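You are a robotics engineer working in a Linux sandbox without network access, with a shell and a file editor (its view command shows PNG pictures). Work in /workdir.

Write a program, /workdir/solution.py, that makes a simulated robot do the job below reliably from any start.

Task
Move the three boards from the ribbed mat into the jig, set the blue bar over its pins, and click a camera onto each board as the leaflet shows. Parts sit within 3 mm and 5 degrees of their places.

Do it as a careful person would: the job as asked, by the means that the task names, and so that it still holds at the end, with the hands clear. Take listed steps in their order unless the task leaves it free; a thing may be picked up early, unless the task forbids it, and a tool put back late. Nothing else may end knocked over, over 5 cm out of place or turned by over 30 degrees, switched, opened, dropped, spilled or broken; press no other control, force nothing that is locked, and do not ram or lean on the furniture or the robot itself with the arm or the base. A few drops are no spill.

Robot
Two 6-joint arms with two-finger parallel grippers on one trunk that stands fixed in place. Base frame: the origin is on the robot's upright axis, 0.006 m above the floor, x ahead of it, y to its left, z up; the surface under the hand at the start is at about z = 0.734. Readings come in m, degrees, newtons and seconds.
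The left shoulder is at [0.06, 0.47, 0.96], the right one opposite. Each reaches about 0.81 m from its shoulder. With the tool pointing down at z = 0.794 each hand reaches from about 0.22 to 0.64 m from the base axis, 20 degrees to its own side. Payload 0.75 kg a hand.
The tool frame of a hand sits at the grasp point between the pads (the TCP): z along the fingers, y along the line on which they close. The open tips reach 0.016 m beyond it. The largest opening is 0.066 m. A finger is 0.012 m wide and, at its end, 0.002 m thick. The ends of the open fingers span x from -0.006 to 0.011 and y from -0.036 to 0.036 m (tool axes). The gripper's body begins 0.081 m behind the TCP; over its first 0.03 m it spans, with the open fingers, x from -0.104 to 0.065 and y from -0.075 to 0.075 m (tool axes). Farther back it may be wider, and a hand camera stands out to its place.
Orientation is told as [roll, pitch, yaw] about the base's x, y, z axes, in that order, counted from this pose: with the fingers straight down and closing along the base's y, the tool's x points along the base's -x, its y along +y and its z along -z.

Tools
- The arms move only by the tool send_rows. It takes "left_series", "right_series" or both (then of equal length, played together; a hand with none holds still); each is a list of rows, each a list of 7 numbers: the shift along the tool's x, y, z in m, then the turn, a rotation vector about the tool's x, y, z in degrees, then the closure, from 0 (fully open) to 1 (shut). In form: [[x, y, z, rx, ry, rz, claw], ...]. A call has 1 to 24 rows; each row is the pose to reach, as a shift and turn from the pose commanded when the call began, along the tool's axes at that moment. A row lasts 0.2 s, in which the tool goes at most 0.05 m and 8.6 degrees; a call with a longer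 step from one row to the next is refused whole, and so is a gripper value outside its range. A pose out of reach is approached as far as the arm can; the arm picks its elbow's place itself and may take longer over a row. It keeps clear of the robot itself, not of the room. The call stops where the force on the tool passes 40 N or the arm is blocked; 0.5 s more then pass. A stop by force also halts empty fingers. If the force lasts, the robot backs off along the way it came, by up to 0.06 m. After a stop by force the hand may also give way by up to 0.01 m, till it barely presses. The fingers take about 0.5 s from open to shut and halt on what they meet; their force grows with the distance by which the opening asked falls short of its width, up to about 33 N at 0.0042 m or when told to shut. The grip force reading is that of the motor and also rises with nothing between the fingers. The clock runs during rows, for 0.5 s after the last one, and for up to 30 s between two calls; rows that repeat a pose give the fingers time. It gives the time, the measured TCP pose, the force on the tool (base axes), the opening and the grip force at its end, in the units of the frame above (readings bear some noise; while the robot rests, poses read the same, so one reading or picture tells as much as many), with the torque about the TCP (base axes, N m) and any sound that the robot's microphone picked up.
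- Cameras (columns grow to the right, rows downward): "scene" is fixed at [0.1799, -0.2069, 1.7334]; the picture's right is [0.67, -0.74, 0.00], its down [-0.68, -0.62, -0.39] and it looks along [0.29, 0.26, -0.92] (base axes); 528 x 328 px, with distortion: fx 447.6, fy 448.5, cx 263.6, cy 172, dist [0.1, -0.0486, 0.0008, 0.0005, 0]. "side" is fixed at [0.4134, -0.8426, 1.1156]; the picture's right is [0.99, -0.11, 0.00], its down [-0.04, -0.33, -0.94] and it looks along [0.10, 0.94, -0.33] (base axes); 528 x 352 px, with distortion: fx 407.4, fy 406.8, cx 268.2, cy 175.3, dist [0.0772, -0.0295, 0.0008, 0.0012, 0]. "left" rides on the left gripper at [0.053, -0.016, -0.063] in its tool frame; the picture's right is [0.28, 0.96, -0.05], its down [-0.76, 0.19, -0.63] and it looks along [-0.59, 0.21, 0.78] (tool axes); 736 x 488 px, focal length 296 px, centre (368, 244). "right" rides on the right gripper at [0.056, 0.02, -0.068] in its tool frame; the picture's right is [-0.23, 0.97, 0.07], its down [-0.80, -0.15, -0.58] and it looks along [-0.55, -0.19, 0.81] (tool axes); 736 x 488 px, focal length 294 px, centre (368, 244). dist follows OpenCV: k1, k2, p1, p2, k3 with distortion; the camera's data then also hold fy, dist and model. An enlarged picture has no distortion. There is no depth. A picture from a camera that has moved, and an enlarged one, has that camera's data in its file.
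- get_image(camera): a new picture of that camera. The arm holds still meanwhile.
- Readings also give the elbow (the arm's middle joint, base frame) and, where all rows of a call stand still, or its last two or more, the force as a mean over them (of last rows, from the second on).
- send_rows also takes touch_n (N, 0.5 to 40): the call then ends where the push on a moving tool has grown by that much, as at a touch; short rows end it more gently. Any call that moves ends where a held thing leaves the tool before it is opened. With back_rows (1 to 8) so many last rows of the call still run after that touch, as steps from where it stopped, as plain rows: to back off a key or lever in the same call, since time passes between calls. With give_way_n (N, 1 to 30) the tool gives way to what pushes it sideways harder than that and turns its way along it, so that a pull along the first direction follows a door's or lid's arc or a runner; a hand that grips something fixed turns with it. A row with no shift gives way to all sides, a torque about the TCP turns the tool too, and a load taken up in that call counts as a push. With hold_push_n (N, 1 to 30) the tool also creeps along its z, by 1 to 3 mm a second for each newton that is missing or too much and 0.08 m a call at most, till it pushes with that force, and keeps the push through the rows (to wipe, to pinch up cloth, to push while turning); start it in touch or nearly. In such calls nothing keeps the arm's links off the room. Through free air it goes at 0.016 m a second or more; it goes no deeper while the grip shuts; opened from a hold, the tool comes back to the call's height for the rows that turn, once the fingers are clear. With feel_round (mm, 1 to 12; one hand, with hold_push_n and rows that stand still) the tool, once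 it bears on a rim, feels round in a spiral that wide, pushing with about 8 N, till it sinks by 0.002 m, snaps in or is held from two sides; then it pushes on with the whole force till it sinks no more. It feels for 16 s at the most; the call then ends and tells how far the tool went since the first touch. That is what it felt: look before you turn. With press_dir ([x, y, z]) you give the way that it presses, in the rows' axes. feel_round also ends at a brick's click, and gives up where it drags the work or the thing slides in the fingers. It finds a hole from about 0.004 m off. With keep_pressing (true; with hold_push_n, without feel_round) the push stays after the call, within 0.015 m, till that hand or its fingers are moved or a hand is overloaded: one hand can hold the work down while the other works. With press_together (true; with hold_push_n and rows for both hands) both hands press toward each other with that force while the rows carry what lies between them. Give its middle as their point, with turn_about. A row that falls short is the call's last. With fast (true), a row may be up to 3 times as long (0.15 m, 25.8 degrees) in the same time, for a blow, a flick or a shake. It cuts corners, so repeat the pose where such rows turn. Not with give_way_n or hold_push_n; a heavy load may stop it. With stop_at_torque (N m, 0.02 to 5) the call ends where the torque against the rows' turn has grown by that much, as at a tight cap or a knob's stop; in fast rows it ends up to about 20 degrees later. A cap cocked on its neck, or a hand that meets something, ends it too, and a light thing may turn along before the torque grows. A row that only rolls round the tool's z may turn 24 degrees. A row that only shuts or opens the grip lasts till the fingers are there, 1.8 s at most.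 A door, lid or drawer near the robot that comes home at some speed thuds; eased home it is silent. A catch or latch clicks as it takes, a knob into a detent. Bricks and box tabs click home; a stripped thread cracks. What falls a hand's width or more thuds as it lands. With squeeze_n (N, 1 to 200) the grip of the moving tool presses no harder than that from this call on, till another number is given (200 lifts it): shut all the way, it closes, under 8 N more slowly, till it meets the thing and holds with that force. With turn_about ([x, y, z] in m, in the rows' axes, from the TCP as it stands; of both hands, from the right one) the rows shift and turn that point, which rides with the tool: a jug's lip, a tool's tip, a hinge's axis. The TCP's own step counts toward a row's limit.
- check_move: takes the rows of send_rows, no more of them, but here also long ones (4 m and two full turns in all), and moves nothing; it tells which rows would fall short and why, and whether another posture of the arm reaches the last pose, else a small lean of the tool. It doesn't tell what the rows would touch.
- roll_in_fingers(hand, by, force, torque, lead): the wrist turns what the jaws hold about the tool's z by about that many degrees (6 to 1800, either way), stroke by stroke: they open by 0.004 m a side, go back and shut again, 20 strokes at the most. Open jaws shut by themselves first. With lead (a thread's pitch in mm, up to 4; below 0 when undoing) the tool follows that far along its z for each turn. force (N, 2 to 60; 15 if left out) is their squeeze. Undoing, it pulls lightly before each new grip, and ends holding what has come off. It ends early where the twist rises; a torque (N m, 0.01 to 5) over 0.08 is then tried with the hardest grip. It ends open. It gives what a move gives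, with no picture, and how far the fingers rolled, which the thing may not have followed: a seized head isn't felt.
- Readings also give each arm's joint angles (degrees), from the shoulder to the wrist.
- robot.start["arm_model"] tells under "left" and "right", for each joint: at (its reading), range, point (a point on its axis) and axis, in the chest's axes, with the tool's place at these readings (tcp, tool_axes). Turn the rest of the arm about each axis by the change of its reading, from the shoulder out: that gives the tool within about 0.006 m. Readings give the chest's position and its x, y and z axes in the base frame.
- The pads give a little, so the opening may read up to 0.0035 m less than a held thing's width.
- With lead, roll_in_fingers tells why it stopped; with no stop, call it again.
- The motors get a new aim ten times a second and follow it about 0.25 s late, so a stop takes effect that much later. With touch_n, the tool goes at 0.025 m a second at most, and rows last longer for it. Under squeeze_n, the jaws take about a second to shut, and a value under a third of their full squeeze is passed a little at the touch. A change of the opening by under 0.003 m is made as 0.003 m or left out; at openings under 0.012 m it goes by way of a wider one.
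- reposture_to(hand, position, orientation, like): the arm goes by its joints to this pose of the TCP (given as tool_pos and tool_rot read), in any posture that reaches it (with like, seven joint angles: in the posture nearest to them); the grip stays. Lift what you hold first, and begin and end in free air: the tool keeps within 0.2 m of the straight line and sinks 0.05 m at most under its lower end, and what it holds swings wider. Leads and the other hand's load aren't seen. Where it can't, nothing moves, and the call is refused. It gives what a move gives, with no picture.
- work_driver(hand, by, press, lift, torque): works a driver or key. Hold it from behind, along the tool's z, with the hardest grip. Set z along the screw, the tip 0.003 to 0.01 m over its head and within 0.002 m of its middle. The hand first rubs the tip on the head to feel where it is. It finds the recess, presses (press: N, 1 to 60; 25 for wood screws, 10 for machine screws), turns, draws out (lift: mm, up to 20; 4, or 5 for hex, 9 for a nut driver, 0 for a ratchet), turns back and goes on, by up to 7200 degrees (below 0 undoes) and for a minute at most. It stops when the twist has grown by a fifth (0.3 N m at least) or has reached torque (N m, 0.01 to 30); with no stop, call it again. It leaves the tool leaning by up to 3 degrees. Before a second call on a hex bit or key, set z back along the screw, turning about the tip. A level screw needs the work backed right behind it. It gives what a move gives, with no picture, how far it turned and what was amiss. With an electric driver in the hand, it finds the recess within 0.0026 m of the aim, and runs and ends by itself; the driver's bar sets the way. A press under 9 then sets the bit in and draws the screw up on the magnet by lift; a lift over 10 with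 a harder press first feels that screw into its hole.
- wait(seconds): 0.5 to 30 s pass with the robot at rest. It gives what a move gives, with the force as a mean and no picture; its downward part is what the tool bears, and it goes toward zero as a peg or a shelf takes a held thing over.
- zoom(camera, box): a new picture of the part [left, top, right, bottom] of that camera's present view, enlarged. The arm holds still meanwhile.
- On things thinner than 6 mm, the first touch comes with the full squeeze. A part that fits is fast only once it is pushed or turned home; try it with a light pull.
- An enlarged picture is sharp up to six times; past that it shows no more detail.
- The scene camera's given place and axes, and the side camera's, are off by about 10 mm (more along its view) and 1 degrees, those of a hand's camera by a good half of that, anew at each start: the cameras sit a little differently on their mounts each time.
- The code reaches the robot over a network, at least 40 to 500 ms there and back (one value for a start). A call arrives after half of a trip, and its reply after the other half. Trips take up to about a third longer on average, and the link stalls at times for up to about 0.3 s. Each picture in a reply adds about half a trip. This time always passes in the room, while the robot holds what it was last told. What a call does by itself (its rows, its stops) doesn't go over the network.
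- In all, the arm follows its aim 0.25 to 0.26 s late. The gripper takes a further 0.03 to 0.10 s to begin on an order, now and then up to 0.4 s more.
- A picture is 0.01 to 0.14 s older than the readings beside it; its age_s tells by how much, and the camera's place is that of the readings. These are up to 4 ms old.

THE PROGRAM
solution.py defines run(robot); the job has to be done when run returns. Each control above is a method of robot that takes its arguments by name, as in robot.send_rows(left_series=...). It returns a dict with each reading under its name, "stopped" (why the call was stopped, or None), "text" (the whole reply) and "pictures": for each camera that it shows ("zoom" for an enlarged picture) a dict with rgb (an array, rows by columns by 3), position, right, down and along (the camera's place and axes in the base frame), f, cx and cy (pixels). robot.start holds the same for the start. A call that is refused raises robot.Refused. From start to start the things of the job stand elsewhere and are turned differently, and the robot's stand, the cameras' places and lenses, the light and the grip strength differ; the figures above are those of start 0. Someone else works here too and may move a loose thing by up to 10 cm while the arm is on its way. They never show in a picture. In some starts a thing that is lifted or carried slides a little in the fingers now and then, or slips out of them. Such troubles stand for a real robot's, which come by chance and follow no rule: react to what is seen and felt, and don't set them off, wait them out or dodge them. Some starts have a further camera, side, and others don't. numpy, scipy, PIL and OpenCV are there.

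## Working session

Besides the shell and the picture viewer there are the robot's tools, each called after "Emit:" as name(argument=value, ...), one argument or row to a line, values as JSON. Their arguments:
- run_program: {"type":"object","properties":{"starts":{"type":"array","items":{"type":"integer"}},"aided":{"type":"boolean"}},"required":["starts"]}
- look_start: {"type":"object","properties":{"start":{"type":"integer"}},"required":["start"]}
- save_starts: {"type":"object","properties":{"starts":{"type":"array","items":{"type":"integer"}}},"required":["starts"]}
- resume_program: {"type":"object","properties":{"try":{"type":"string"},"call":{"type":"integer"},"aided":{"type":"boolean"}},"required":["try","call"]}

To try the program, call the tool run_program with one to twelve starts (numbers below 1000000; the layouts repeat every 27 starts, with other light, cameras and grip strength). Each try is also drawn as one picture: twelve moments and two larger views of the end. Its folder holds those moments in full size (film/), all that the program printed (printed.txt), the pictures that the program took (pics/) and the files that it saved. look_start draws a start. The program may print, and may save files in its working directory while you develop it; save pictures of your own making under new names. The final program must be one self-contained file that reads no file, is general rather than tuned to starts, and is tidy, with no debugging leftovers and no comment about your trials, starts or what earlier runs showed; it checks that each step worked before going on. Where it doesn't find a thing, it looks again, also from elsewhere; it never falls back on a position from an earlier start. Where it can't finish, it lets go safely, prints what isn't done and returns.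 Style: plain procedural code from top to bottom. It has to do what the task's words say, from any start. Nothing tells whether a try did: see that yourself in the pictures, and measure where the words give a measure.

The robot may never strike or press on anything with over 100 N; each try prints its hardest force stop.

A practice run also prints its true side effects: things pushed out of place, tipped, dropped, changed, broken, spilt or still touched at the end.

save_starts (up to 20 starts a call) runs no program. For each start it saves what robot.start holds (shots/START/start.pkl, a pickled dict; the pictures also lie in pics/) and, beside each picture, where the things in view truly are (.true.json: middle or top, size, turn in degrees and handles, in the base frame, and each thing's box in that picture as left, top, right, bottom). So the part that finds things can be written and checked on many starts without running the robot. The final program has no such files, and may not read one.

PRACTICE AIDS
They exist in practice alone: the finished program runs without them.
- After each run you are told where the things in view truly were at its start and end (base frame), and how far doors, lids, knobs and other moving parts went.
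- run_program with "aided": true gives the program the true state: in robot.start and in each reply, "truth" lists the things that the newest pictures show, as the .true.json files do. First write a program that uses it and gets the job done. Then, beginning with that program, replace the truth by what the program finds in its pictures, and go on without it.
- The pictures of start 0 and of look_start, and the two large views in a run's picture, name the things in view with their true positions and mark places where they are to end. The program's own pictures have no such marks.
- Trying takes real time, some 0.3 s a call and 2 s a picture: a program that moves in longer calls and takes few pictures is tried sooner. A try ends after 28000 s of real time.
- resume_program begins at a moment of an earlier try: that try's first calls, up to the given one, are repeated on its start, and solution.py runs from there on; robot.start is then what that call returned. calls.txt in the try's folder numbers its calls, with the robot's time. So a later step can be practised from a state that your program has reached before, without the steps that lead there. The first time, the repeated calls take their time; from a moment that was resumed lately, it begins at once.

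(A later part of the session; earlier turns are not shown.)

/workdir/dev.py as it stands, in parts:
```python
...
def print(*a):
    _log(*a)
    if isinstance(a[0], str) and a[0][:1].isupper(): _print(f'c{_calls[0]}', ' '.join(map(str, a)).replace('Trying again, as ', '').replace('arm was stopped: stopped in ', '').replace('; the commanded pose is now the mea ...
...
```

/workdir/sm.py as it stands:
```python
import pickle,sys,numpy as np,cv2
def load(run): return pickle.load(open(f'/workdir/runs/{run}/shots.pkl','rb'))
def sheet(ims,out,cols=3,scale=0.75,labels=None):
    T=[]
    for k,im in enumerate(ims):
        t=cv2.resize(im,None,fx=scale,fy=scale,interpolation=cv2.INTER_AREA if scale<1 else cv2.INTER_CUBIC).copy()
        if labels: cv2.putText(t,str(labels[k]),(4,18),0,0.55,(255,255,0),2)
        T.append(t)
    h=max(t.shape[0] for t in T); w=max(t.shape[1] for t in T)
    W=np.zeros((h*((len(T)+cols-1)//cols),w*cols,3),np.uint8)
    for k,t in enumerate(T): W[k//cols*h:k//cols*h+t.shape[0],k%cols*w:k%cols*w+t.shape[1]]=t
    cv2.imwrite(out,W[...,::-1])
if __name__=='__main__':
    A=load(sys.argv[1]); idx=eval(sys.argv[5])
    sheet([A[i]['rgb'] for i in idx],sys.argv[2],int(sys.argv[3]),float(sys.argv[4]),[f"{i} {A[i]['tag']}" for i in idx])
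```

```bash
cd /workdir && cat dev.py build.py ov.py dry.py redo.py
```

```text
# ======== development hooks
import sys as _sys, pickle as _pickle, os as _os, traceback as _tb, time as _time
np.set_printoptions(suppress=True, precision=1, linewidth=200)
_n = [0]; _calls = [0]; _os.makedirs('ov', exist_ok=True)
_home_in = home_in
def _name(stages): return _sys._getframe(2).f_locals['kind']['name']
def _draw(view, shape, place, reach):
    im = np.clip(view['rgb'], 0, 255).astype(np.uint8); im[view['open'] == 0] = im[view['open'] == 0] // 2 + np.uint8((40, 0, 0))
    pts, edge, across, found = match_edges(view, shape, place, reach)
    if len(pts):
        at = pixels(view, apply(inv(view['pose']) @ place, pts)); good = found & (abs(((at - edge) * across).sum(1)) < 1.3)
        for (x, y), g in zip(at, good): cv2.circle(im, (int(round(x * 8)), int(round(y * 8))), 10, (0, 255, 0) if g else (255, 0, 255), -1, 16, 3)
    return im
def home_in(view, stages, posts, guess, reach, twist, leeway):
    place, share = _home_in(view, stages, posts, guess, reach, twist, leeway); _n[0] += 1; d = inv(guess[0]) @ place
    f = _sys._getframe(); names = []
    while f: names.append(f.f_code.co_name); f = f.f_back
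    who = '<'.join([x for x in names[1:5] if x not in ('sight', 'locate', 'run', '_run', 'bring')][:2])
    _log(f"  #{_n[0]} c{_calls[0]} {_name(stages)} {who} r{reach} q{share:.2f} d{d[:3, 3]} {turn_of(d)}")
    cv2.imwrite(f'ov/{_n[0]}.jpg', _draw(view, np.vstack([stages[-1][0]] + [outline(p, apply(inv(place), view['pose'][:3, 3]), SKY, 2.6) for p in posts]), place, stages[-1][1])[..., ::-1])
    _pickle.dump((dict(view, rgb=cv2.imencode('.png', np.clip(view['rgb'] + .5, 0, 255).astype(np.uint8))[1], open=cv2.imencode('.png', view['open'])[1]), _name(stages), guess, reach, twist, leeway, place, share), open(f'ov/{_n[0]}.pkl', 'wb'))
    return place, share
def _log(*a):
    with open('log.txt', 'a') as f: _print(*a, file=f)
_print = print
def print(*a):
    _log(*a)
    if isinstance(a[0], str) and a[0][:1].isupper(): _print(f'c{_calls[0]}', ' '.join(map(str, a)).replace('Trying again, as ', '').replace('arm was stopped: stopped in ', '').replace('; the commanded pose is now the measured one', '')[:100])
_drive = drive; _moves = []
def drive(arm, angles, step, free=True):
    m = dict(side=arm['side'], q0=joints_now(arm), want=np.array(angles), step=step, free=free, aim0=arm['aim'], trim=arm['trim'].copy(), hold='grip' in str([t.keys() for t in _cell.get('things', [])]))
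    _drive(arm, angles, step, free); m.update(q1=joints_now(arm), aim1=arm['aim']); _moves.append(m); _pickle.dump(_moves, open('moves.pkl', 'wb'))
_cell = {}
_set_up = set_up
def set_up(cell):
    global _cell
    _cell = cell; _set_up(cell)
_nudge = nudge
def nudge(arm, goal, free=True):
    d = (goal - arm['hand'])[:3, 3]; _nudge(arm, goal, free)
    _log(f"    nudge c{_calls[0]} {d} miss {(arm['hand'] - goal)[:3, 3]} spare {spare_reach(arm['side'], arm['hand'][None])} F{arm['reply'][arm['side'] + '_contact_force']} w{arm['width']:.1f}")
class _Robot:
    def __init__(s, r): s.r = r; s.start = r.start; s.Refused = r.Refused
    def __getattr__(s, k):
        def call(**kw):
            _calls[0] += 1; rep = getattr(s.r, k)(**kw)
            extra = [l for l in rep['text'].split('\n') if any(w in l.lower() for w in ('sound', 'heard', 'click', 'thud'))]
            if extra or rep.get('stopped'): _log('    !!', _calls[0], extra, rep.get('stopped'))
            return rep
        return call
KINDS = {k['name']: k for k in (BOARD, BAR, CAMERA, JIG, REST)}
def checkpoint(cell, label=''):
    state = dict(cell, jig=None, things=[dict(t, kind=t['kind']['name'], **({'stages': t['kind']['stages']} if t['kind']['name'] == 'jig' else {})) for t in cell['things']],
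                 arms={s: {k: v for k, v in a.items() if k not in ('robot', 'lens', 'reply')} | {'lens': {'f': a['lens']['f'], 'centre': a['lens']['centre'], 'shape': a['lens']['open'].shape}} for s, a in cell['arms'].items()})
    _pickle.dump(state, open(f'state{_calls[0]}.pkl', 'wb')); _log(f'== state {_calls[0]} {label} cpu {_time.process_time():.0f}')
def restore(robot):
    global _cell
    import base64
    cell = _cell = _pickle.loads(base64.b64decode(_STATE)); _calls[0] = _CALL
    for t in cell['things']: t['kind'] = dict(JIG, stages=t.pop('stages')) if 'stages' in t else KINDS[t['kind']]
    for a in cell['arms'].values():
        a['robot'] = robot; a['lens']['open'] = np.ones(a['lens']['shape'], np.uint8)
    cell['jig'] = things_of(cell, JIG)[0]
    reply = robot.wait(seconds=0.5)
    for a in cell['arms'].values(): note(a, reply)
    return cell
_bring = bring
def bring(cell, kind, *a):
    checkpoint(cell, kind['name']); return _bring(cell, kind, *a)
_set_in = set_in
def set_in(cell, *a):
    checkpoint(cell, 'set_in'); return _set_in(cell, *a)
_run = run
def run(robot):
    t = _time.time()
    try: _run(_Robot(robot))
    except Exception: _log(_tb.format_exc()); _print(_tb.format_exc()[-300:])
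    _print('real', round(_time.time() - t), 'cpu', round(_time.process_time()))
_s = [0]
def snap(arm, cam='side', size=110, dz=-20):
    r = arm['robot']; p = r.start['pictures'].get(cam) or r.start['pictures']['scene']; cam = cam if cam in r.start['pictures'] else 'scene'
    v = make_view(p); loc = apply(inv(v['pose']), arm['hand'][:3, 3] + (0, 0, dz)); u = pixels(v, loc); h, w = p['rgb'].shape[:2]
    e = np.array([1, h / w]) * max(size * v['f'] / loc[2], w / 12); c = np.clip(u - e, 0, np.array([w, h]) - 2 * e)
    im = r.zoom(camera=cam, box=[*c.tolist(), *(c + 2 * e).tolist()])['pictures']['zoom']['rgb']; _s[0] += 1
    cv2.imwrite(f'ov/{1000 + _s[0]}.jpg', im[..., ::-1]); _log(f'  snap {1000 + _s[0]}')
TRIES = 8
def report(label, thing, base, seat):
    d = inv(base['place'] @ seat) @ thing['place']; _log(label, thing['kind']['name'], d[:3, 3], turn_of(d))
_plan = plan
def plan(cell, thing, seats):
    way = _plan(cell, thing, seats); g = way['grip']
    _log('plan', thing['kind']['name'], thing['place'][:3, 3], f"cost {way['cost']:.1f}", way['side'], f"lean {np.degrees(np.arctan2(g[0, 2], -g[2, 2])):.0f}", 'flip' if g[0, 0] > 0 else 'normal', ('spot', way['spot'][:3, 3].round().tolist(), round(yaw_of(way['spot']))) if 'spot' in way else '')
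    return way
_bear_down = bear_down
def bear_down(arm, force):
    z = arm['hand'][:3, 3]; _bear_down(arm, force)
    if force: _log(f"    press c{_calls[0]} {force} moved {arm['hand'][:3, 3] - z} F{arm['reply'][arm['side'] + '_contact_force']} q{joints_now(arm)[1:3]} w{arm['width']:.1f}")
import sys,base64,re
src=open('vis.py').read()+'\n\n'+open('mot.py').read().replace('from vis import *\n\n','')+'\n\n'+open('job.py').read().replace('from mot import *\n\n','')
for extra in sys.argv[1:]:
    if extra.endswith('.pkl'): src+=f"\n_STATE = {base64.b64encode(open(extra,'rb').read())!r}\n_CALL = {re.findall('[0-9]+',extra)[-1]}\n"
    else: src+=open(extra).read()
open('solution.py','w').write(src); compile(src,'solution.py','exec'); print(len(src.split('\n')),'lines')
import sys,cv2,glob
from sm import sheet
run=sorted(glob.glob(f'runs/*{sys.argv[1]}'))[-1]; idx=list(eval(sys.argv[2])); cols=int(sys.argv[3]) if len(sys.argv)>3 else 4
sheet([cv2.imread(f'{run}/ov/{i}.jpg')[...,::-1] for i in idx],'v/a.png',cols,min(1,1600/736/cols),idx)
from job import *
from stats import truth
import pickle,sys
np.set_printoptions(suppress=True,precision=0,linewidth=200)
J=pickle.load(open('jigs.pkl','rb'))
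def make(i):
    T=truth(i); x,y,yaw,z=J[i]; b=z*1000
    f=lambda n:[t for t in T if n in t['name']]
    P=lambda t,z,off=0:pose((t['centre'][0]*1000,t['centre'][1]*1000,z),(0,0,t['yaw']+off))
    things=[{'kind':JIG,'place':pose((x*1000,y*1000,b+8),(0,0,yaw))}]
    for t in f('terminal board'):
        p=P(t,b+24,90); pr=[np.array(r['centre'][:2])*1000 for r in f('printer')]
        if min(norm(apply(p,(95,0,0))[:2]-q) for q in pr)>min(norm(apply(p,(-95,0,0))[:2]-q) for q in pr): p=P(t,b+24,-90)
        things.append({'kind':BOARD,'place':p})
    things+=[{'kind':BAR,'place':P(t,b+17)} for t in f('hold-down')]
    mods=[{'kind':CAMERA,'place':P(t,b+15,90)@pose((6.6,0,0))} for t in f('scanner camera')]
    r=f('module rest'); things.append({'kind':REST,'place':P(r[0],b+15) if r else pose((*np.mean([m['place'][:2,3] for m in mods],0),b+15))})
    things+=mods
    cell={'jig':things[0],'things':things,'bench':b,'fixed':[PLATFORM]}
    cell["floor"] = (np.eye(4), (-2000, 2000, -2000, 2000, 0, b))
    cell["fixed"] += [cell["floor"], (things[0]["place"], BEHIND_JIG)]+[(pose((a,0,0))@t["place"], MAT_UNDER_BOARD) for t in things_of(cell, BOARD) for a in (0,60)]
    return cell
def dry(cell,kind,base,seats):
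    thing=None; out=''
    for _ in range(4):
        things=[thing] if thing else [t for t in things_of(cell,kind) if 'seat' not in t]
        way,thing=min(((plan(cell,t,[inv(cell['jig']['place'])@base['place']@s for s in seats]),t) for t in things),key=lambda p:p[0]['cost']); g=way['grip']
        out+=f"{way['side'][0].upper()}{np.degrees(np.arctan2(g[0, 2], -g[2, 2])):.0f}{'f' if g[0,0]>0 else 'n'}"
        if 'spot' in way: thing['place']=way['spot']; thing['relays']=thing.get('relays',0)+1; out+=f"({way['spot'][0,3]:.0f},{way['spot'][1,3]:.0f})>"
        else: thing['place']=base['place']@way['seat']; thing['seat']=way['seat']; return thing,out+f"={way['cost']:.0f}"
    return thing,out+'FAIL'
if __name__=='__main__':
  for i in eval(sys.argv[1]):
    cell=make(i); jig=cell['things'][0]; o=[]; bs=[]
    for seat in IN_SLOT: b,s=dry(cell,BOARD,jig,[seat]); bs.append(b); o.append(s)
    o.append('|'+dry(cell,BAR,jig,ON_PINS)[1]+'|')
    for b in bs: o.append(dry(cell,CAMERA,b,[ON_BOARD])[1])
    print(i,*o,flush=True)
"""offline: redo home_in on saved overlays: python redo.py run idx... ; writes v/a.png"""
import sys,pickle,glob
from job import *
from sm import sheet
np.set_printoptions(suppress=True,precision=1)
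KINDS={k['name']:k for k in (BOARD,BAR,CAMERA,JIG,REST)}
def draw(view, shape, place, reach):
    im = np.clip(view['rgb'], 0, 255).astype(np.uint8); im[view['open'] == 0] = im[view['open'] == 0] // 2 + np.uint8((40, 0, 0))
    pts, edge, across, found = match_edges(view, shape, place, reach)
    if len(pts):
        at = pixels(view, apply(inv(view['pose']) @ place, pts)); good = found & (abs(((at - edge) * across).sum(1)) < 1.3)
        for (x, y), g in zip(at, good): cv2.circle(im, (int(round(x * 8)), int(round(y * 8))), 10, (0, 255, 0) if g else (255, 0, 255), -1, 16, 3)
    return im
def load(run,i):
    run=sorted(glob.glob(f'runs/*{run}*'))[-1]
    v,name,guess,reach,twist,leeway,place,share=pickle.load(open(f'{run}/ov/{i}.pkl','rb'))
    v['rgb']=cv2.imdecode(v['rgb'],1).astype(np.float32); v['open']=cv2.imdecode(v['open'],0)
    return v,KINDS[name],guess,reach,twist,leeway,place,share
def stages_of(kind,v,guess):
    *stages,(edges,grain)=kind['stages']; eye=apply(inv(guess[0]),v['pose'][:3,3])
    return stages+[(np.vstack([edges]+[outline(p,eye,SKY,2.5) for p in kind.get('posts',())]),grain)]
if __name__=='__main__':
    ims=[];idx=list(eval(sys.argv[2]))
    for i in idx:
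        v,kind,guess,reach,twist,leeway,place,share=load(sys.argv[1],i)
        st=stages_of(kind,v,guess); p,q=home_in(v,st,guess,reach,twist,leeway); d=inv(place)@p
        print(i,kind['name'],f'q {share:.2f}->{q:.2f}',d[:3,3],turn_of(d)); ims.append(draw(v,st[-1][0],p,st[-1][1]))
    cols=int(sys.argv[3]) if len(sys.argv)>3 else 2
    sheet(ims,'v/a.png',cols,min(1,1600/736/cols),idx)
```

```bash
cd /workdir && cat runs/032_start3/log.txt | cut -c1-170 | awk '/== state .* bar/{p=1} p' | head -120
```

```text
== state 234 bar cpu 26
plan bar [362.7 -14.5 743.3] cost 0.5 right lean 15 flip 
  #82 c239 bar pick r32 q1.00 d[-14.3  11.3  11.6] [ 0.  -2.6  1.5]
  #83 c241 bar pick r8 q1.00 d[-2.8  0.2  0.6] [-0.  -0.3 -0.3]
  #84 c243 bar pick r4 q1.00 d[-0.9  0.5 -0.1] [-0.   0.1 -0.1]
    nudge c244 [-3.1  0.4 -6.4] miss [0.7 0.3 0.2] spare [58.2] F[-0.3, 0.4, 1.1] w36.0
  #85 c245 bar pick r2 q1.00 d[-0.  -0.1 -0.1] [-0.  0. -0.]
    nudge c246 [-0.6 -0.3 -6.2] miss [0.4 0.  0.4] spare [57.1] F[-0.6, -0.6, 1.5] w36.0
  #86 c249 bar check_hold<pick r5 q1.00 d[-0.8 -0.3 -0.2] [-0.  -0.1 -0.2]
== state 249 set_in cpu 27
  #87 c251 bar check_hold<carry r5 q0.78 d[-0.8  0.  -0.1] [-0.  -0.2 -0. ]
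  #88 c252 jig set_in<set_in r32 q0.80 d[5.5 1.7 3.3] [ 0.4 -0.5 -0.6]
  #89 c254 bar check_hold<set_in r5 q0.90 d[-1.3 -0.2  0.6] [ 0.  -0.7 -0.2]
  #90 c255 jig set_in<set_in r6 q0.80 d[-0.2 -1.1 -0.4] [-0.  -0.1 -0. ]
  #91 c257 bar check_hold<set_in r5 q0.90 d[ 1.4  0.1 -0.3] [0.  0.7 0.2]
  #92 c258 jig set_in<set_in r6 q0.79 d[-0.  -0.1  0.2] [ 0.1 -0.1  0. ]
    nudge c259 [ 2.  -0.2 -8. ] miss [ 0.1 -0.  -1.3] spare [40.5] F[1.7, -0.6, 0.2] w15.5
  #93 c260 bar check_hold<set_in r5 q0.89 d[ 0.5  0.1 -0.3] [0.  0.2 0.1]
  #94 c261 jig set_in<set_in r2 q0.82 d[-0.2 -0.5 -0.4] [-0.1  0.  -0.1]
descent bar [ 1.7 -0.7 25.5] [0.  1.2 0.1]
    nudge c262 [-0.3 -0.9 -8. ] miss [ 0.3 -0.5  0.7] spare [38.6] F[-5.2, -4.5, 2.3] w15.5
  #95 c263 bar check_hold<set_in r5 q0.89 d[2.4 0.2 0.3] [-0.  -0.1  0.3]
  #96 c264 jig set_in<set_in r2 q0.81 d[-0.3 -0.1  0.3] [ 0.1 -0.2 -0. ]
descent bar [ 2.7 -0.9 17.9] [0.7 1.6 0.4]
    nudge c265 [ -0.8  -2.  -11. ] miss [0.9 1.8 9.4] spare [38.4] F[-5.2, -4.9, 14.4] w15.5
Trying again, as the hand did not get to its goal
plan bar [508.9 -34.9 844. ] cost 6.3 right lean 15 flip 
== state 267 set_in cpu 32
  #97 c269 bar check_hold<carry r5 q0.82 d[-1.9 -0.1  1.2] [ 0.  -1.3 -0.1]
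  #98 c270 jig set_in<set_in r42 q0.78 d[1.1 1.5 0.3] [-0.1  0.4  0.1]
  #99 c272 bar check_hold<set_in r5 q0.81 d[-0.2 -0.2  0.7] [ 0.  -0.3 -0.1]
  #100 c273 jig set_in<set_in r6 q0.78 d[-0.7 -0.3 -0.3] [ 0.  -0.1  0. ]
  #101 c275 bar check_hold<set_in r5 q0.90 d[-0.4 -0.1  0.4] [-0.  -0.3 -0.1]
  #102 c276 jig set_in<set_in r6 q0.81 d[-0.2 -0.5 -0.1] [ 0.1 -0.  -0. ]
    nudge c277 [ 1.3  1.4 -8. ] miss [-0.4  0.2 -1.7] spare [40.4] F[-1.6, 0.1, -0.4] w15.2
  #103 c278 bar check_hold<set_in r5 q0.91 d[ 0.4 -0.  -0. ] [0.  0.1 0. ]
  #104 c279 jig set_in<set_in r2 q0.81 d[-0.2 -0.4 -0.1] [-0.2  0.3 -0. ]
descent bar [ 1.4  0.  26.2] [-0.2 -0.2  0.1]
    nudge c280 [ 0.3 -0.8 -7. ] miss [ 0.3 -0.3  1. ] spare [39.3] F[-0.4, -0.3, -0.1] w15.2
  #105 c281 bar check_hold<set_in r5 q0.87 d[-0.3 -0.  -0. ] [ 0.  -0.1 -0.1]
  #106 c282 jig set_in<set_in r2 q0.81 d[ 0.1 -0.3  0.1] [ 0.1 -0.5  0. ]
descent bar [ 0.3 -0.8 20.4] [0.1 0.1 0. ]
    nudge c283 [ -0.3   0.2 -11.5] miss [ 0.4 -0.4  8.9] spare [38.9] F[-7.9, -6.5, 9.6] w15.2
Trying again, as the hand did not get to its goal
plan bar [509.1 -38.9 844. ] cost 8.3 right lean 13 flip ('spot', [330.0, 50.0, 753.0], 105)
  #107 c287 bar check_hold<carry r5 q0.99 d[ 0.6 -0.2  0.3] [ 0.  -0.  -0.1]
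    nudge c289 [ 0.  0. -5.] miss [-0.5 -1.3 -1.2] spare [50.5] F[-0.8, -2.5, -1.3] w15.2
    nudge c290 [ 0.5  1.3 -5. ] miss [ 0.7 -0.5 -0.5] spare [49.1] F[-0.7, -0.8, -0.6] w15.2
    nudge c291 [-0.7  0.5 -5. ] miss [ 0.8 -0.7  1.7] spare [48.4] F[-0.7, -2.8, 1.3] w15.2
    nudge c292 [-0.8  0.7 -5. ] miss [ 1.5 -0.8  1.7] spare [47.6] F[-0.2, -1.6, 2.9] w15.2
    nudge c293 [-1.5  0.8 -5. ] miss [ 1.8 -0.7  4.8] spare [47.5] F[-1.3, -4.0, 11.1] w15.2
plan bar [331.7  46.6 754.7] cost 0.5 right lean 15 flip 
  #108 c299 bar pick r32 q1.00 d[ 3.  -0.6  2.4] [ 0.  -1.4  0.2]
  #109 c301 bar pick r8 q1.00 d[-2.1 -0.  -0.5] [-0.  -0.1 -0.1]
  #110 c303 bar pick r4 q1.00 d[-1.3  0.6 -0.1] [-0.   0.2 -0.1]
    nudge c304 [ 0.   1.2 -5.6] miss [0.5 0.7 0. ] spare [50.8] F[-0.8, -1.4, 0.5] w36.0
  #111 c305 bar pick r2 q0.99 d[ 0.4  0.  -0.1] [-0.   0.1 -0. ]
    nudge c306 [-0.7 -0.3 -6.1] miss [1.  0.8 1.5] spare [49.6] F[-0.9, -0.1, 0.7] w36.0
    nudge c307 [-1.  -0.8 -1.5] miss [1.  0.8 1.5] spare [49.6] F[-0.1, -0.7, 0.4] w36.0
    nudge c308 [-1.  -0.8 -1.5] miss [-0.9 -0.6 -1.4] spare [48.8] F[-2.6, -2.4, 0.3] w36.0
    nudge c309 [0.9 0.6 1.4] miss [0.8 0.4 0.6] spare [48.9] F[0.8, 0.1, -0.9] w36.0
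    !! 311 [] stopped in row 20 (right hand): the held thing left the tool; the commanded pose is now the measured one
Trying again, as the right arm was stopped: stopped in row 20 (right hand): the held thing left the tool; the commanded pose is now the measured one
Giving up, as no bar could be put in its place
Not done: the bar, camera 1, camera 2, camera 3
```

```bash
cd /workdir && python ov.py 032_start3 "(93,94,95,96,105,106)" 2
```

```text
(no output)
```

View /workdir/v/a.png

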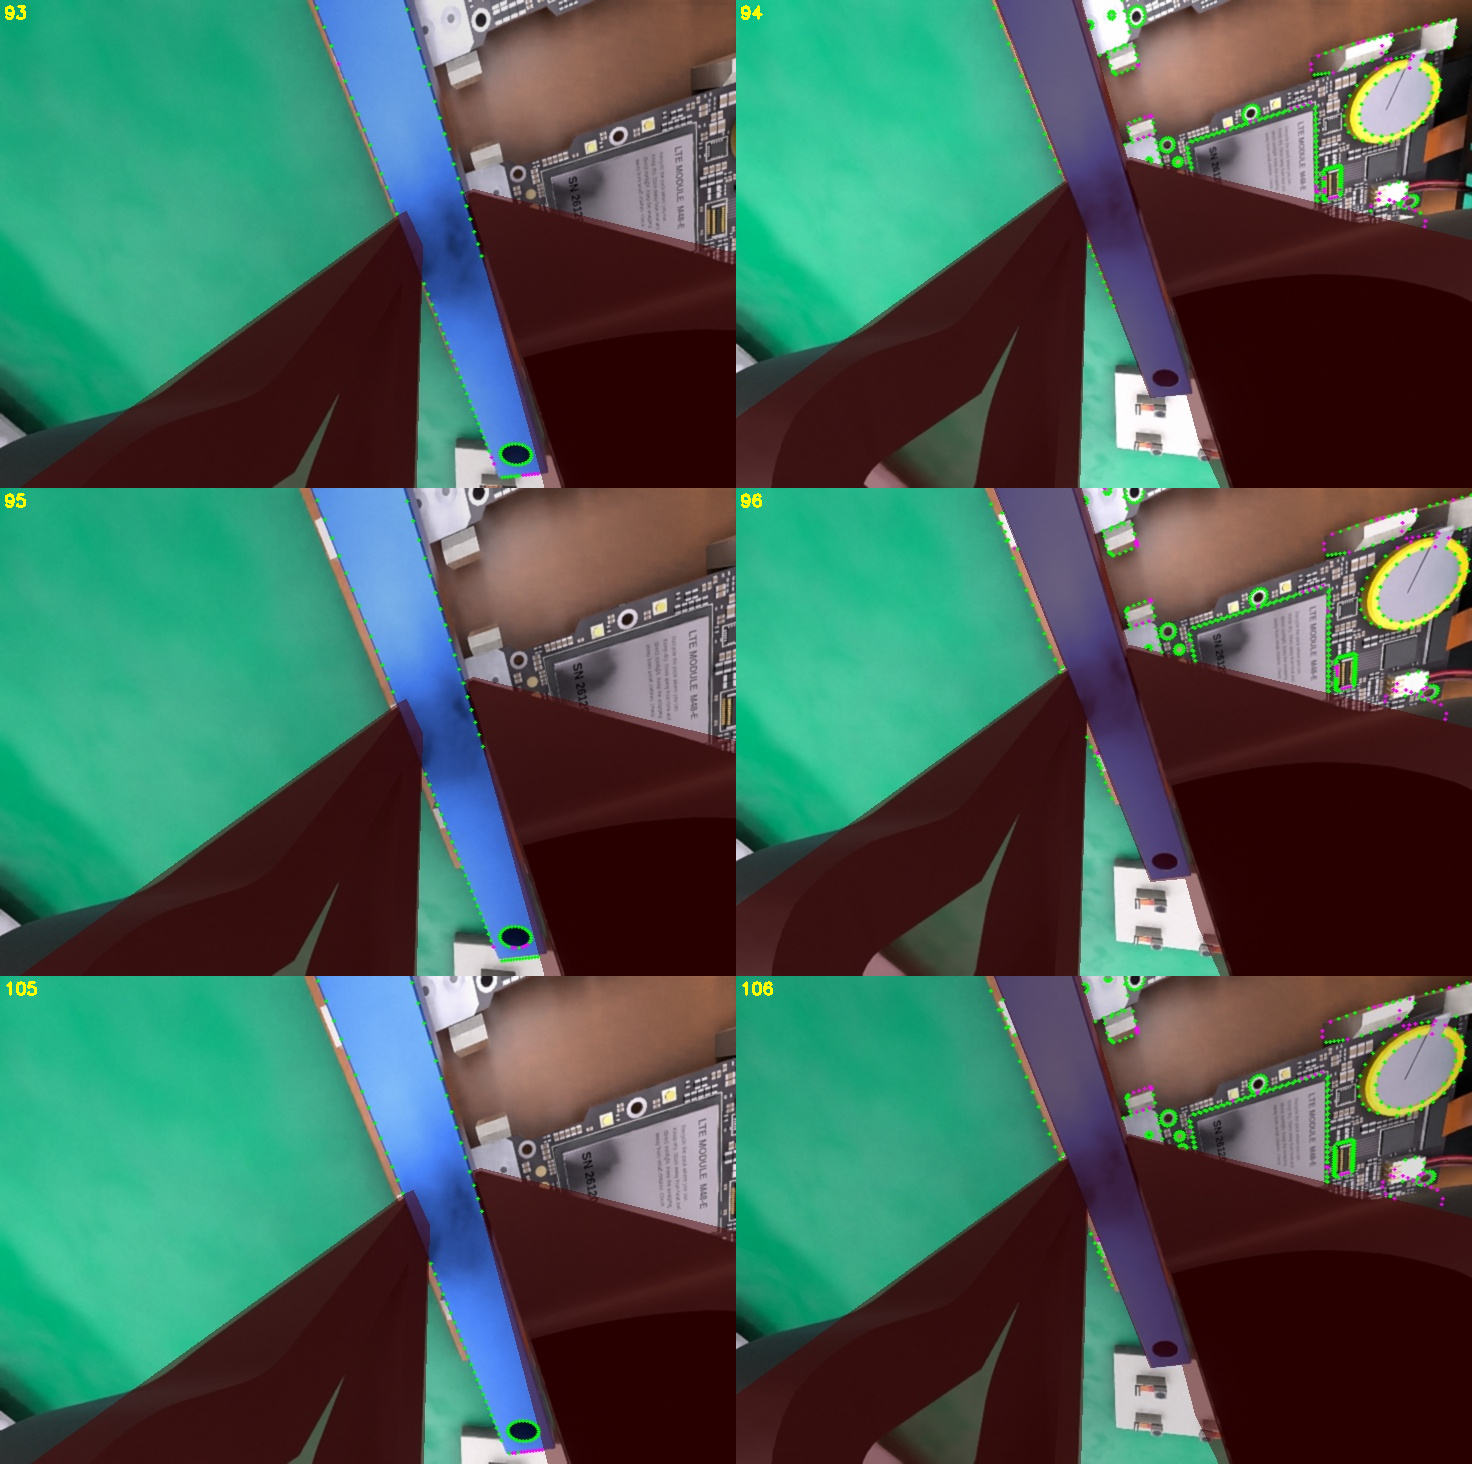

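```bash
cd /workdir && for r in 031_start10 032_start26 032_start13 032_start14; do echo $r; cat runs/$r/log.txt | cut -c1-150 | awk '/== state .* bar/{p=1} /== state .* camera/{p=0} p' | awk '/set_in cpu/{q=1} q' | grep -v '#'; done
```

```text
031_start10
== state 343 set_in cpu 30
    nudge c354 [ 1.5 -0.1 -6.9] miss [-2.  -1.2 -0.8] spare [65.] F[-1.7, -0.5, -0.5] w15.3
    nudge c355 [2.  1.2 0. ] miss [ 1.8 -0.2  0.1] spare [62.7] F[0.0, 0.3, -0.3] w15.3
    nudge c356 [-1.8  0.2  0. ] miss [ 1.4  0.  -0. ] spare [63.1] F[-0.5, -0.7, -0.7] w15.3
descent bar [-0.3  2.3 27.1] [ 0.  -0.6 -0.2]
    nudge c359 [-1.8 -0.4 -8.8] miss [ 0.8 -0.   1. ] spare [61.6] F[-0.5, -1.1, -0.2] w15.3
descent bar [ 0.3  1.2 18.9] [-0.2 -0.6 -0. ]
    nudge c362 [ -0.9   0.2 -10.7] miss [0.3 0.  0.4] spare [59.4] F[-2.2, -0.8, 1.0] w15.3
descent bar [-0.3  0.9  8.3] [-0.6 -1.2 -0.2]
    nudge c365 [ -0.4  -0.1 -10.3] miss [0.3 0.5 2.1] spare [56.9] F[-4.3, -1.8, 2.7] w15.3
    press c366 8 moved [ 0.  -0.1 -0.1] F[0.5, -0.8, 13.5] q[41.5 93.3] w15.3
pressed bar [-1.8  0.5  0.2] [-0.6 -1.1  0. ]
check bar [-0.7  0.5 -0.4] [-0.5 -0.9 -0. ]
032_start26
== state 256 set_in cpu 25
    nudge c266 [-0.9 -0.1 -8.1] miss [-0.6 -0.8 -1.6] spare [26.1] F[-4.3, -2.7, -1.4] w15.4
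descent bar [-2.3  1.  24.7] [ 0.7  1.3 -0.2]
    nudge c269 [ 0.6  1.3 -7.2] miss [ 0.7 -0.  -1. ] spare [25.4] F[-3.0, -1.6, -0.7] w15.4
descent bar [-0.8 -0.2 16.5] [ 0.6  1.2 -0.1]
    nudge c272 [-0.4  0.1 -9. ] miss [0.6 0.4 2.5] spare [25.4] F[-2.4, -1.9, 0.8] w15.4
    nudge c273 [-0.6 -0.4 -2.5] miss [0.6 0.4 2.5] spare [25.4] F[-1.8, -2.4, 0.8] w15.4
    nudge c274 [-0.6 -0.4 -2.5] miss [0.6 0.4 2.5] spare [25.4] F[-1.4, -1.5, 1.3] w15.4
    nudge c275 [-0.6 -0.4 -2.5] miss [0.6 0.4 2.5] spare [25.4] F[-2.0, -2.0, 1.3] w15.4
    nudge c276 [-0.6 -0.4 -2.5] miss [0.6 0.4 2.5] spare [25.4] F[-3.1, -1.8, 1.4] w15.4
    nudge c277 [-0.6 -0.4 -2.5] miss [0.6 0.4 2.5] spare [25.4] F[-2.6, -1.8, 0.9] w15.4
    nudge c278 [-0.6 -0.4 -2.5] miss [0.6 0.4 2.5] spare [25.4] F[-2.0, -1.5, 2.1] w15.4
    nudge c279 [-0.6 -0.4 -2.5] miss [0.6 0.4 2.4] spare [25.4] F[-1.2, -2.1, 1.4] w15.4
descent bar [ 0.1 -0.4  9.9] [0.6 1.5 0. ]
    nudge c282 [ -0.5  -0.5 -12.2] miss [0.5 0.7 1.1] spare [24.4] F[-4.0, -3.0, 1.3] w15.4
    press c283 8 moved [ 0.1 -0.3  0. ] F[-0.7, -1.5, 13.8] q[68.9 38.2] w15.4
pressed bar [ 1.  -0.1 -1. ] [0.8 1.3 0.1]
check bar [-0.3 -0.1 -1.2] [-0.1  0.7  0. ]
032_start13
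== state 238 set_in cpu 26
    nudge c248 [-0.3  0.4 -7.7] miss [-1.4 -1.7 -2.9] spare [27.3] F[-4.7, -2.3, -0.6] w15.4
    nudge c249 [1.4 1.7 2.9] miss [-0.6 -0.5 -0.3] spare [27.4] F[1.1, -0.4, -3.2] w15.4
descent bar [ 0.9  0.7 27.1] [0.7 0.6 0. ]
    nudge c253 [ 0.7 -1.4 -8.8] miss [1.3 1.1 2.2] spare [26.8] F[-0.4, 0.0, 0.0] w15.4
    nudge c254 [-1.3 -1.1 -2.2] miss [0.  1.1 1.7] spare [26.8] F[-3.1, -1.8, -0.4] w15.4
descent bar [-1.1  0.3 19.9] [0.7 0.8 0.1]
    nudge c257 [  0.1   0.8 -11.8] miss [0.6 0.7 2. ] spare [25.4] F[-2.9, -2.3, 0.8] w15.4
    nudge c258 [-0.6 -0.7 -2. ] miss [0.4 0.6 1. ] spare [25.] F[-1.1, -1.0, 0.0] w15.4
descent bar [ 0.7 -0.5  9. ] [ 0.8  0.9 -0. ]
    nudge c261 [ -0.5  -0.8 -10.5] miss [-0.3  0.8  2. ] spare [23.1] F[-3.7, -4.0, 1.1] w15.3
    press c262 8 moved [ 0.4  0.1 -0. ] F[-1.1, -1.4, 8.5] q[69.4 38. ] w15.3
pressed bar [ 1.4 -0.2  0.4] [1.3 0.9 0.1]
check bar [ 0.  -0.1 -0.5] [-0.2  0.8  0.1]
032_start14
== state 246 set_in cpu 30
    nudge c256 [ 1.2 -1.7 -6.6] miss [-0.8 -0.7 -0.9] spare [70.7] F[-1.6, -1.2, -0.9] w15.4
descent bar [-1.8  1.4 26. ] [-0.1  1.   0.5]
    nudge c259 [ 0.5  0.8 -8.2] miss [1.6 1.2 1.6] spare [69.] F[0.0, -0.2, 0.2] w15.4
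    nudge c260 [-1.6 -1.2 -1.6] miss [0.2 0.3 0.8] spare [68.9] F[-0.1, -0.7, -0.3] w15.4
descent bar [-1.   0.3 18.6] [0.  0.6 0. ]
    nudge c263 [  0.1   0.3 -10.4] miss [0.6 0.8 1.9] spare [66.9] F[-0.2, -0.4, 1.3] w15.4
    nudge c264 [-0.6 -0.8 -1.9] miss [0.6 0.8 1.9] spare [66.9] F[-0.9, -0.5, -0.1] w15.4
    nudge c265 [-0.6 -0.8 -1.9] miss [0.6 0.8 1.9] spare [66.9] F[-0.6, -0.9, -1.1] w15.4
    nudge c266 [-0.6 -0.8 -1.9] miss [0.6 0.8 1.9] spare [66.9] F[0.8, -0.3, -0.1] w15.4
    nudge c267 [-0.6 -0.8 -1.9] miss [0.6 0.8 1.9] spare [66.9] F[-0.5, -0.2, -0.5] w15.4
    nudge c268 [-0.6 -0.8 -1.9] miss [0.6 0.8 1.9] spare [66.9] F[0.5, -1.2, -0.5] w15.4
descent bar [ 0.2 -0.6 10.8] [ 0.   0.2 -0.1]
    nudge c271 [ -0.6  -0.5 -11.5] miss [-0.   0.6  2.2] spare [64.9] F[-1.4, -1.3, 0.8] w15.4
    press c272 8 moved [ 0.4 -0.1 -0.5] F[1.7, -0.6, 9.4] q[48.6 78.7] w15.4
pressed bar [ 0.9 -0.4  1.1] [ 0.   0.4 -0. ]
check bar [ 0.4 -0.1 -0.2] [-0.1  0.7  0. ]
```

```bash
cd /workdir && cat runs/032_start15/log.txt | cut -c1-150 | awk '/== state .* bar/{p=1} p' | head -32
```

```text
== state 323 bar cpu 32
plan bar [345.8 -23.4 776.7] cost 0.8 left lean 15 flip 
  #106 c328 bar pick r32 q1.00 d[-9.1 -6.5 -5.6] [ 0.  -0.2  0.9]
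  #107 c330 bar pick r8 q1.00 d[-2.4  2.1 -0.7] [-0.   0.   0.3]
  #108 c332 bar pick r4 q1.00 d[-1.   0.8 -0.2] [-0.   0.2  0.1]
    nudge c333 [ 2.2  0.2 -6.1] miss [-0.2 -0.5  0.9] spare [61.9] F[-1.0, 0.8, 1.9] w36.0
  #109 c334 bar pick r2 q0.99 d[ 0.2 -0.1 -0. ] [-0.   0.2  0. ]
    nudge c335 [ 0.1  0.3 -6.8] miss [ 0.3  0.7 -0.7] spare [60.1] F[-1.7, 1.6, 0.5] w36.0
  #110 c338 bar check_hold<pick r5 q0.42 d[  1.   -3.1 -26.1] [-0.6 21.5 -2.7]
Trying again, as the bar was not seen where it was expected
plan bar [344.7   3.3 886.5] cost 6.6 left lean 15 flip 
== state 340 set_in cpu 33
  #111 c342 bar check_hold<carry r5 q0.78 d[-0.9  0.5 -0.5] [-0.   0.1  0.2]
  #112 c343 jig set_in<set_in r42 q0.78 d[3.7 2.1 7.1] [ 0.9  2.  -0.9]
  #113 c345 bar check_hold<set_in r5 q0.72 d[ 0.8 -0.1 -0.3] [-0.   0.4 -0.1]
  #114 c346 jig set_in<set_in r6 q0.79 d[0.4 0.7 0.2] [ 0. -0.  0.]
  #115 c348 bar check_hold<set_in r5 q0.42 d[  1.   -2.1 -16.8] [-0.2 15.  -1.5]
Trying again, as the bar was not seen where it was expected
plan bar [520.4   5.2 855.1] cost 8.5 left lean 15 flip ('spot', [350.0, 25.0, 764.0], -90)
  #116 c352 bar check_hold<carry r5 q0.42 d[  1.   -3.4 -26. ] [-0.5 21.6 -2.7]
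Trying again, as the bar was not seen where it was expected
plan bar [346.3  36.1 886.4] cost 8.5 left lean 15 flip ('spot', [330.0, 0.0, 764.0], -90)
  #117 c356 bar check_hold<carry r5 q0.42 d[0.1 1.3 8. ] [-0.1 -7.5  1.1]
Trying again, as the bar was not seen where it was expected
plan bar [325.7  10.7 887.6] cost 8.5 left lean 15 flip ('spot', [330.0, -25.0, 764.0], -90)
  #118 c360 bar check_hold<carry r5 q0.42 d[0.4 1.3 8.1] [-0.1 -7.5  1.2]
Trying again, as the bar was not seen where it was expected
plan bar [326.9 -13.7 886.2] cost 8.6 left lean 15 flip ('spot', [330.0, -50.0, 764.0], -90)
  #119 c364 bar check_hold<carry r5 q0.39 d[ -0.9  -2.  -16.4] [-0.2 14.7 -1.7]
Trying again, as the bar was not seen where it was expected
plan bar [327.7 -39.5 886.8] cost 8.6 left lean 15 flip ('spot', [330.0, -50.0, 764.0], -90)
  #120 c368 bar check_hold<carry r5 q0.39 d[ -0.9  -2.  -16.4] [-0.2 14.7 -1.7]
```

```bash
cd /workdir && python ov.py 032_start15 "(109,110,111,115)" 2
```

```text
(no output)
```

View /workdir/v/a.png

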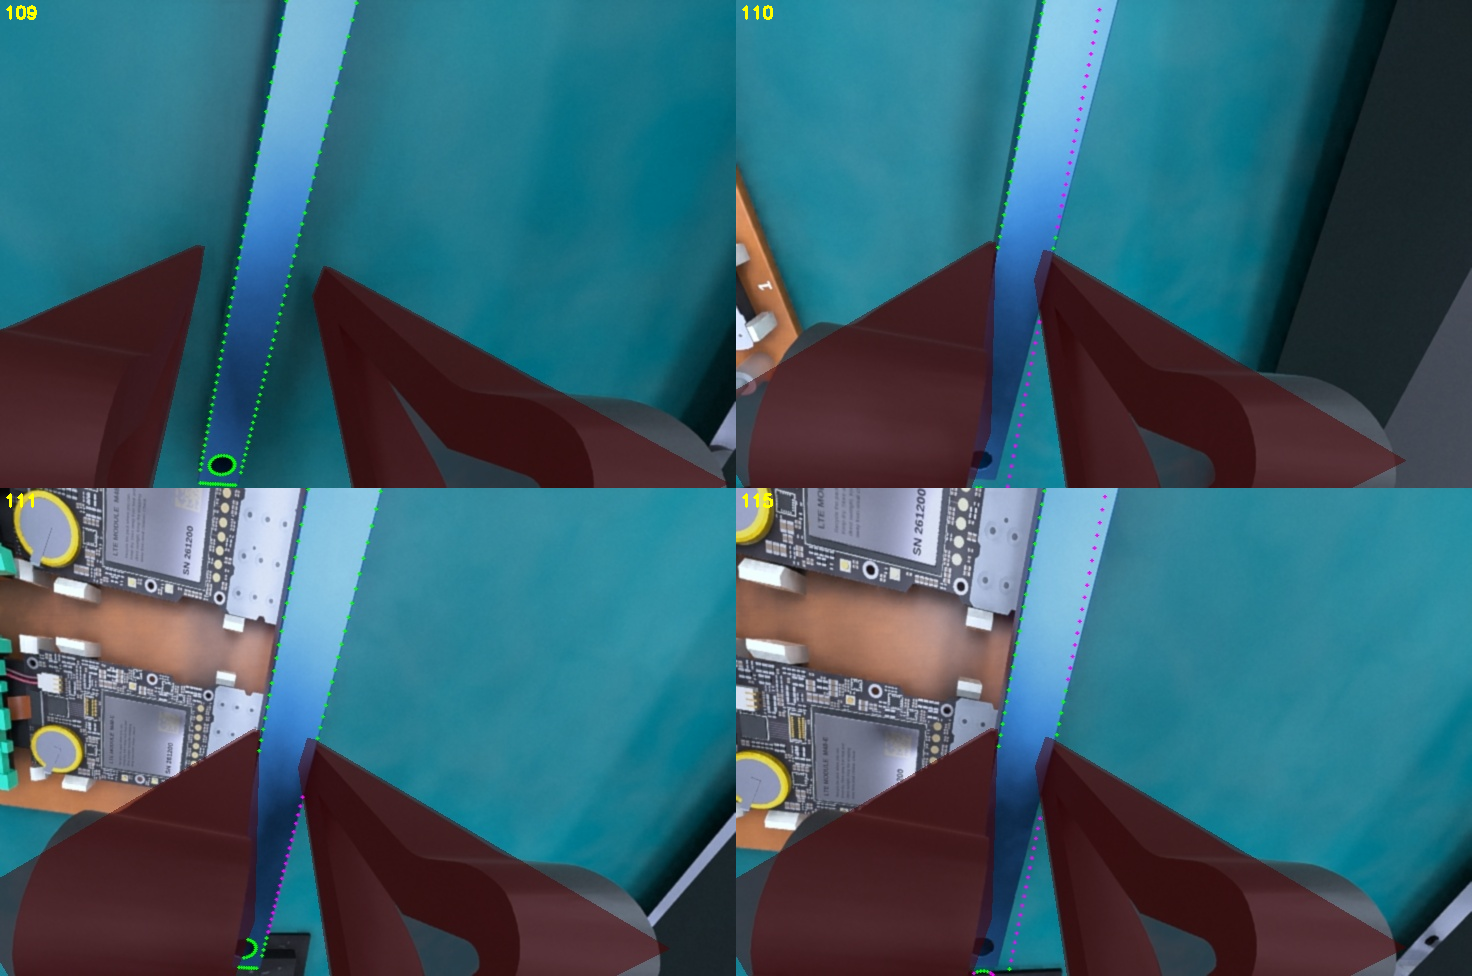

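```bash
cd /workdir && cat sm.py && python -c "
from sm import *
S=load('008_start10')
print(type(S),len(S)); print(S[43].keys() if hasattr(S[43],'keys') else type(S[43]))
"
```

```text
import pickle,sys,numpy as np,cv2
def load(run): return pickle.load(open(f'/workdir/runs/{run}/shots.pkl','rb'))
def sheet(ims,out,cols=3,scale=0.75,labels=None):
    T=[]
    for k,im in enumerate(ims):
        t=cv2.resize(im,None,fx=scale,fy=scale,interpolation=cv2.INTER_AREA if scale<1 else cv2.INTER_CUBIC).copy()
        if labels: cv2.putText(t,str(labels[k]),(4,18),0,0.55,(255,255,0),2)
        T.append(t)
    h=max(t.shape[0] for t in T); w=max(t.shape[1] for t in T)
    W=np.zeros((h*((len(T)+cols-1)//cols),w*cols,3),np.uint8)
    for k,t in enumerate(T): W[k//cols*h:k//cols*h+t.shape[0],k%cols*w:k%cols*w+t.shape[1]]=t
    cv2.imwrite(out,W[...,::-1])
if __name__=='__main__':
    A=load(sys.argv[1]); idx=eval(sys.argv[5])
    sheet([A[i]['rgb'] for i in idx],sys.argv[2],int(sys.argv[3]),float(sys.argv[4]),[f"{i} {A[i]['tag']}" for i in idx])Traceback (most recent call last):
  File "<string>", line 3, in <module>
    S=load('008_start10')
  File "/workdir/sm.py", line 2, in load
    def load(run): return pickle.load(open(f'/workdir/runs/{run}/shots.pkl','rb'))
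                                      ~~~~^^^^^^^^^^^^^^^^^^^^^^^^^^^^^^^^^^^^^^^
FileNotFoundError: [Errno 2] No such file or directory: '/workdir/runs/008_start10/shots.pkl'
```

```bash
cd /workdir && ls runs; ls runs/032_start3 runs/032_start3/pics | head -30; du -sh runs; df -h . | tail -1
```

```text
003_start0
004_start0
005_start10
006_start10
007_start10
008_start10
010_start10
011_start10
012_start0
012_start13
012_start3
013_start0
013_start13
013_start3
014_start13
014_start3
015_start13
016_start0
017_start0
018_start0
019_start0
020_start0
021_start0
022_start0
023_start0
024_start0
025_start0
026_start0
026_start10
027_start14
027_start21
028_start21
029_start21
030_start21
031_start10
031_start13
031_start14
031_start26
032_start13
032_start14
032_start15
032_start24
032_start26
032_start3
runs/032_start3:
calls.txt
film
film.png
log.txt
moves.pkl
ov
pics
printed.txt
solution.py
state110.pkl
state136.pkl
state187.pkl
state19.pkl
state234.pkl
state249.pkl
state267.pkl
state35.pkl
state69.pkl

runs/032_start3/pics:
000_left.json
000_left.png
000_right.json
000_right.png
000_scene.json
000_scene.png
000_side.json
000_side.png
003_left.json
2.3G	runs
/dev/vda        252G  3.9G   78G   5% /
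```

```bash
cd /workdir && ls runs/008_start10 runs/007_start10 runs/028_start21; ls runs/008_start10/pics | wc -l; ls v | head -80; grep -n "jig" runs/032_start3/log.txt | head -12 | cut -c1-100
```

```text
runs/007_start10:
calls.txt
film.png
printed.txt
solution.py

runs/008_start10:
calls.txt
film.png
printed.txt
solution.py

runs/028_start21:
calls.txt
film
film.png
log.txt
moves.pkl
ov
pics
printed.txt
solution.py
state315.pkl
state354.pkl
state369.pkl
0
a.png
b.png
c.png
scenes0.png
scenes1.png
scenes2.png
top0.png
top1.png
top2.png
5:  #5 c18 jig discover<survey r15 q0.94 d[ 0.3 -0.1 -0.3] [  -0.3    0.  -180. ]
21:  #13 c38 jig set_in<set_in r32 q0.78 d[  4.8 -22.8  -3.5] [-0.  -1.8 -4. ]
23:  #15 c41 jig set_in<set_in r6 q0.66 d[-3.  -1.6 -1.3] [ 0.   0.  -0.4]
25:  #17 c44 jig set_in<set_in r6 q0.66 d[0.1 0.  0.1] [-0.1  0.1  0.2]
29:  #19 c48 jig set_in<set_in r2 q0.64 d[-0.5 -0.5  0. ] [-0.  -0.2 -0.1]
41:  #21 c59 jig set_in<set_in r2 q0.64 d[ 0.3 -0.2 -0.1] [-0.  0.  0.]
46:  #23 c63 jig press_home<set_in r3 q0.63 d[-0.5 -0.2  0.3] [-0.   0.2 -0. ]
49:  #25 c69 jig check_seat<set_in r6 q0.67 d[1.4 0.9 0.1] [ 0.1 -0.1  0.1]
76:  #38 c113 jig set_in<set_in r32 q0.80 d[-4.4  6.1 -2.1] [-2.   2.2  3.6]
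78:  #40 c116 jig set_in<set_in r6 q0.76 d[ 1.  -0.6  0.7] [ 0.  -0.3 -0.1]
80:  #42 c119 jig set_in<set_in r6 q0.72 d[1.2 1.9 1.2] [ 0.6 -0.1  0.3]
84:  #44 c123 jig set_in<set_in r2 q0.68 d[ 0.  -0.1  0. ] [ 0.  -0.1 -0. ]ls: cannot access 'runs/008_start10/pics': No such file or directory
```

```bash
cd /workdir && mkdir -p keep && for r in runs/03[12]_*; do mkdir -p keep/$(basename $r); cp -r $r/ov $r/log.txt $r/*.pkl keep/$(basename $r)/; done; python ov.py 032_start3 "(13,17,25,38)" 2
```

```text
(no output)
```

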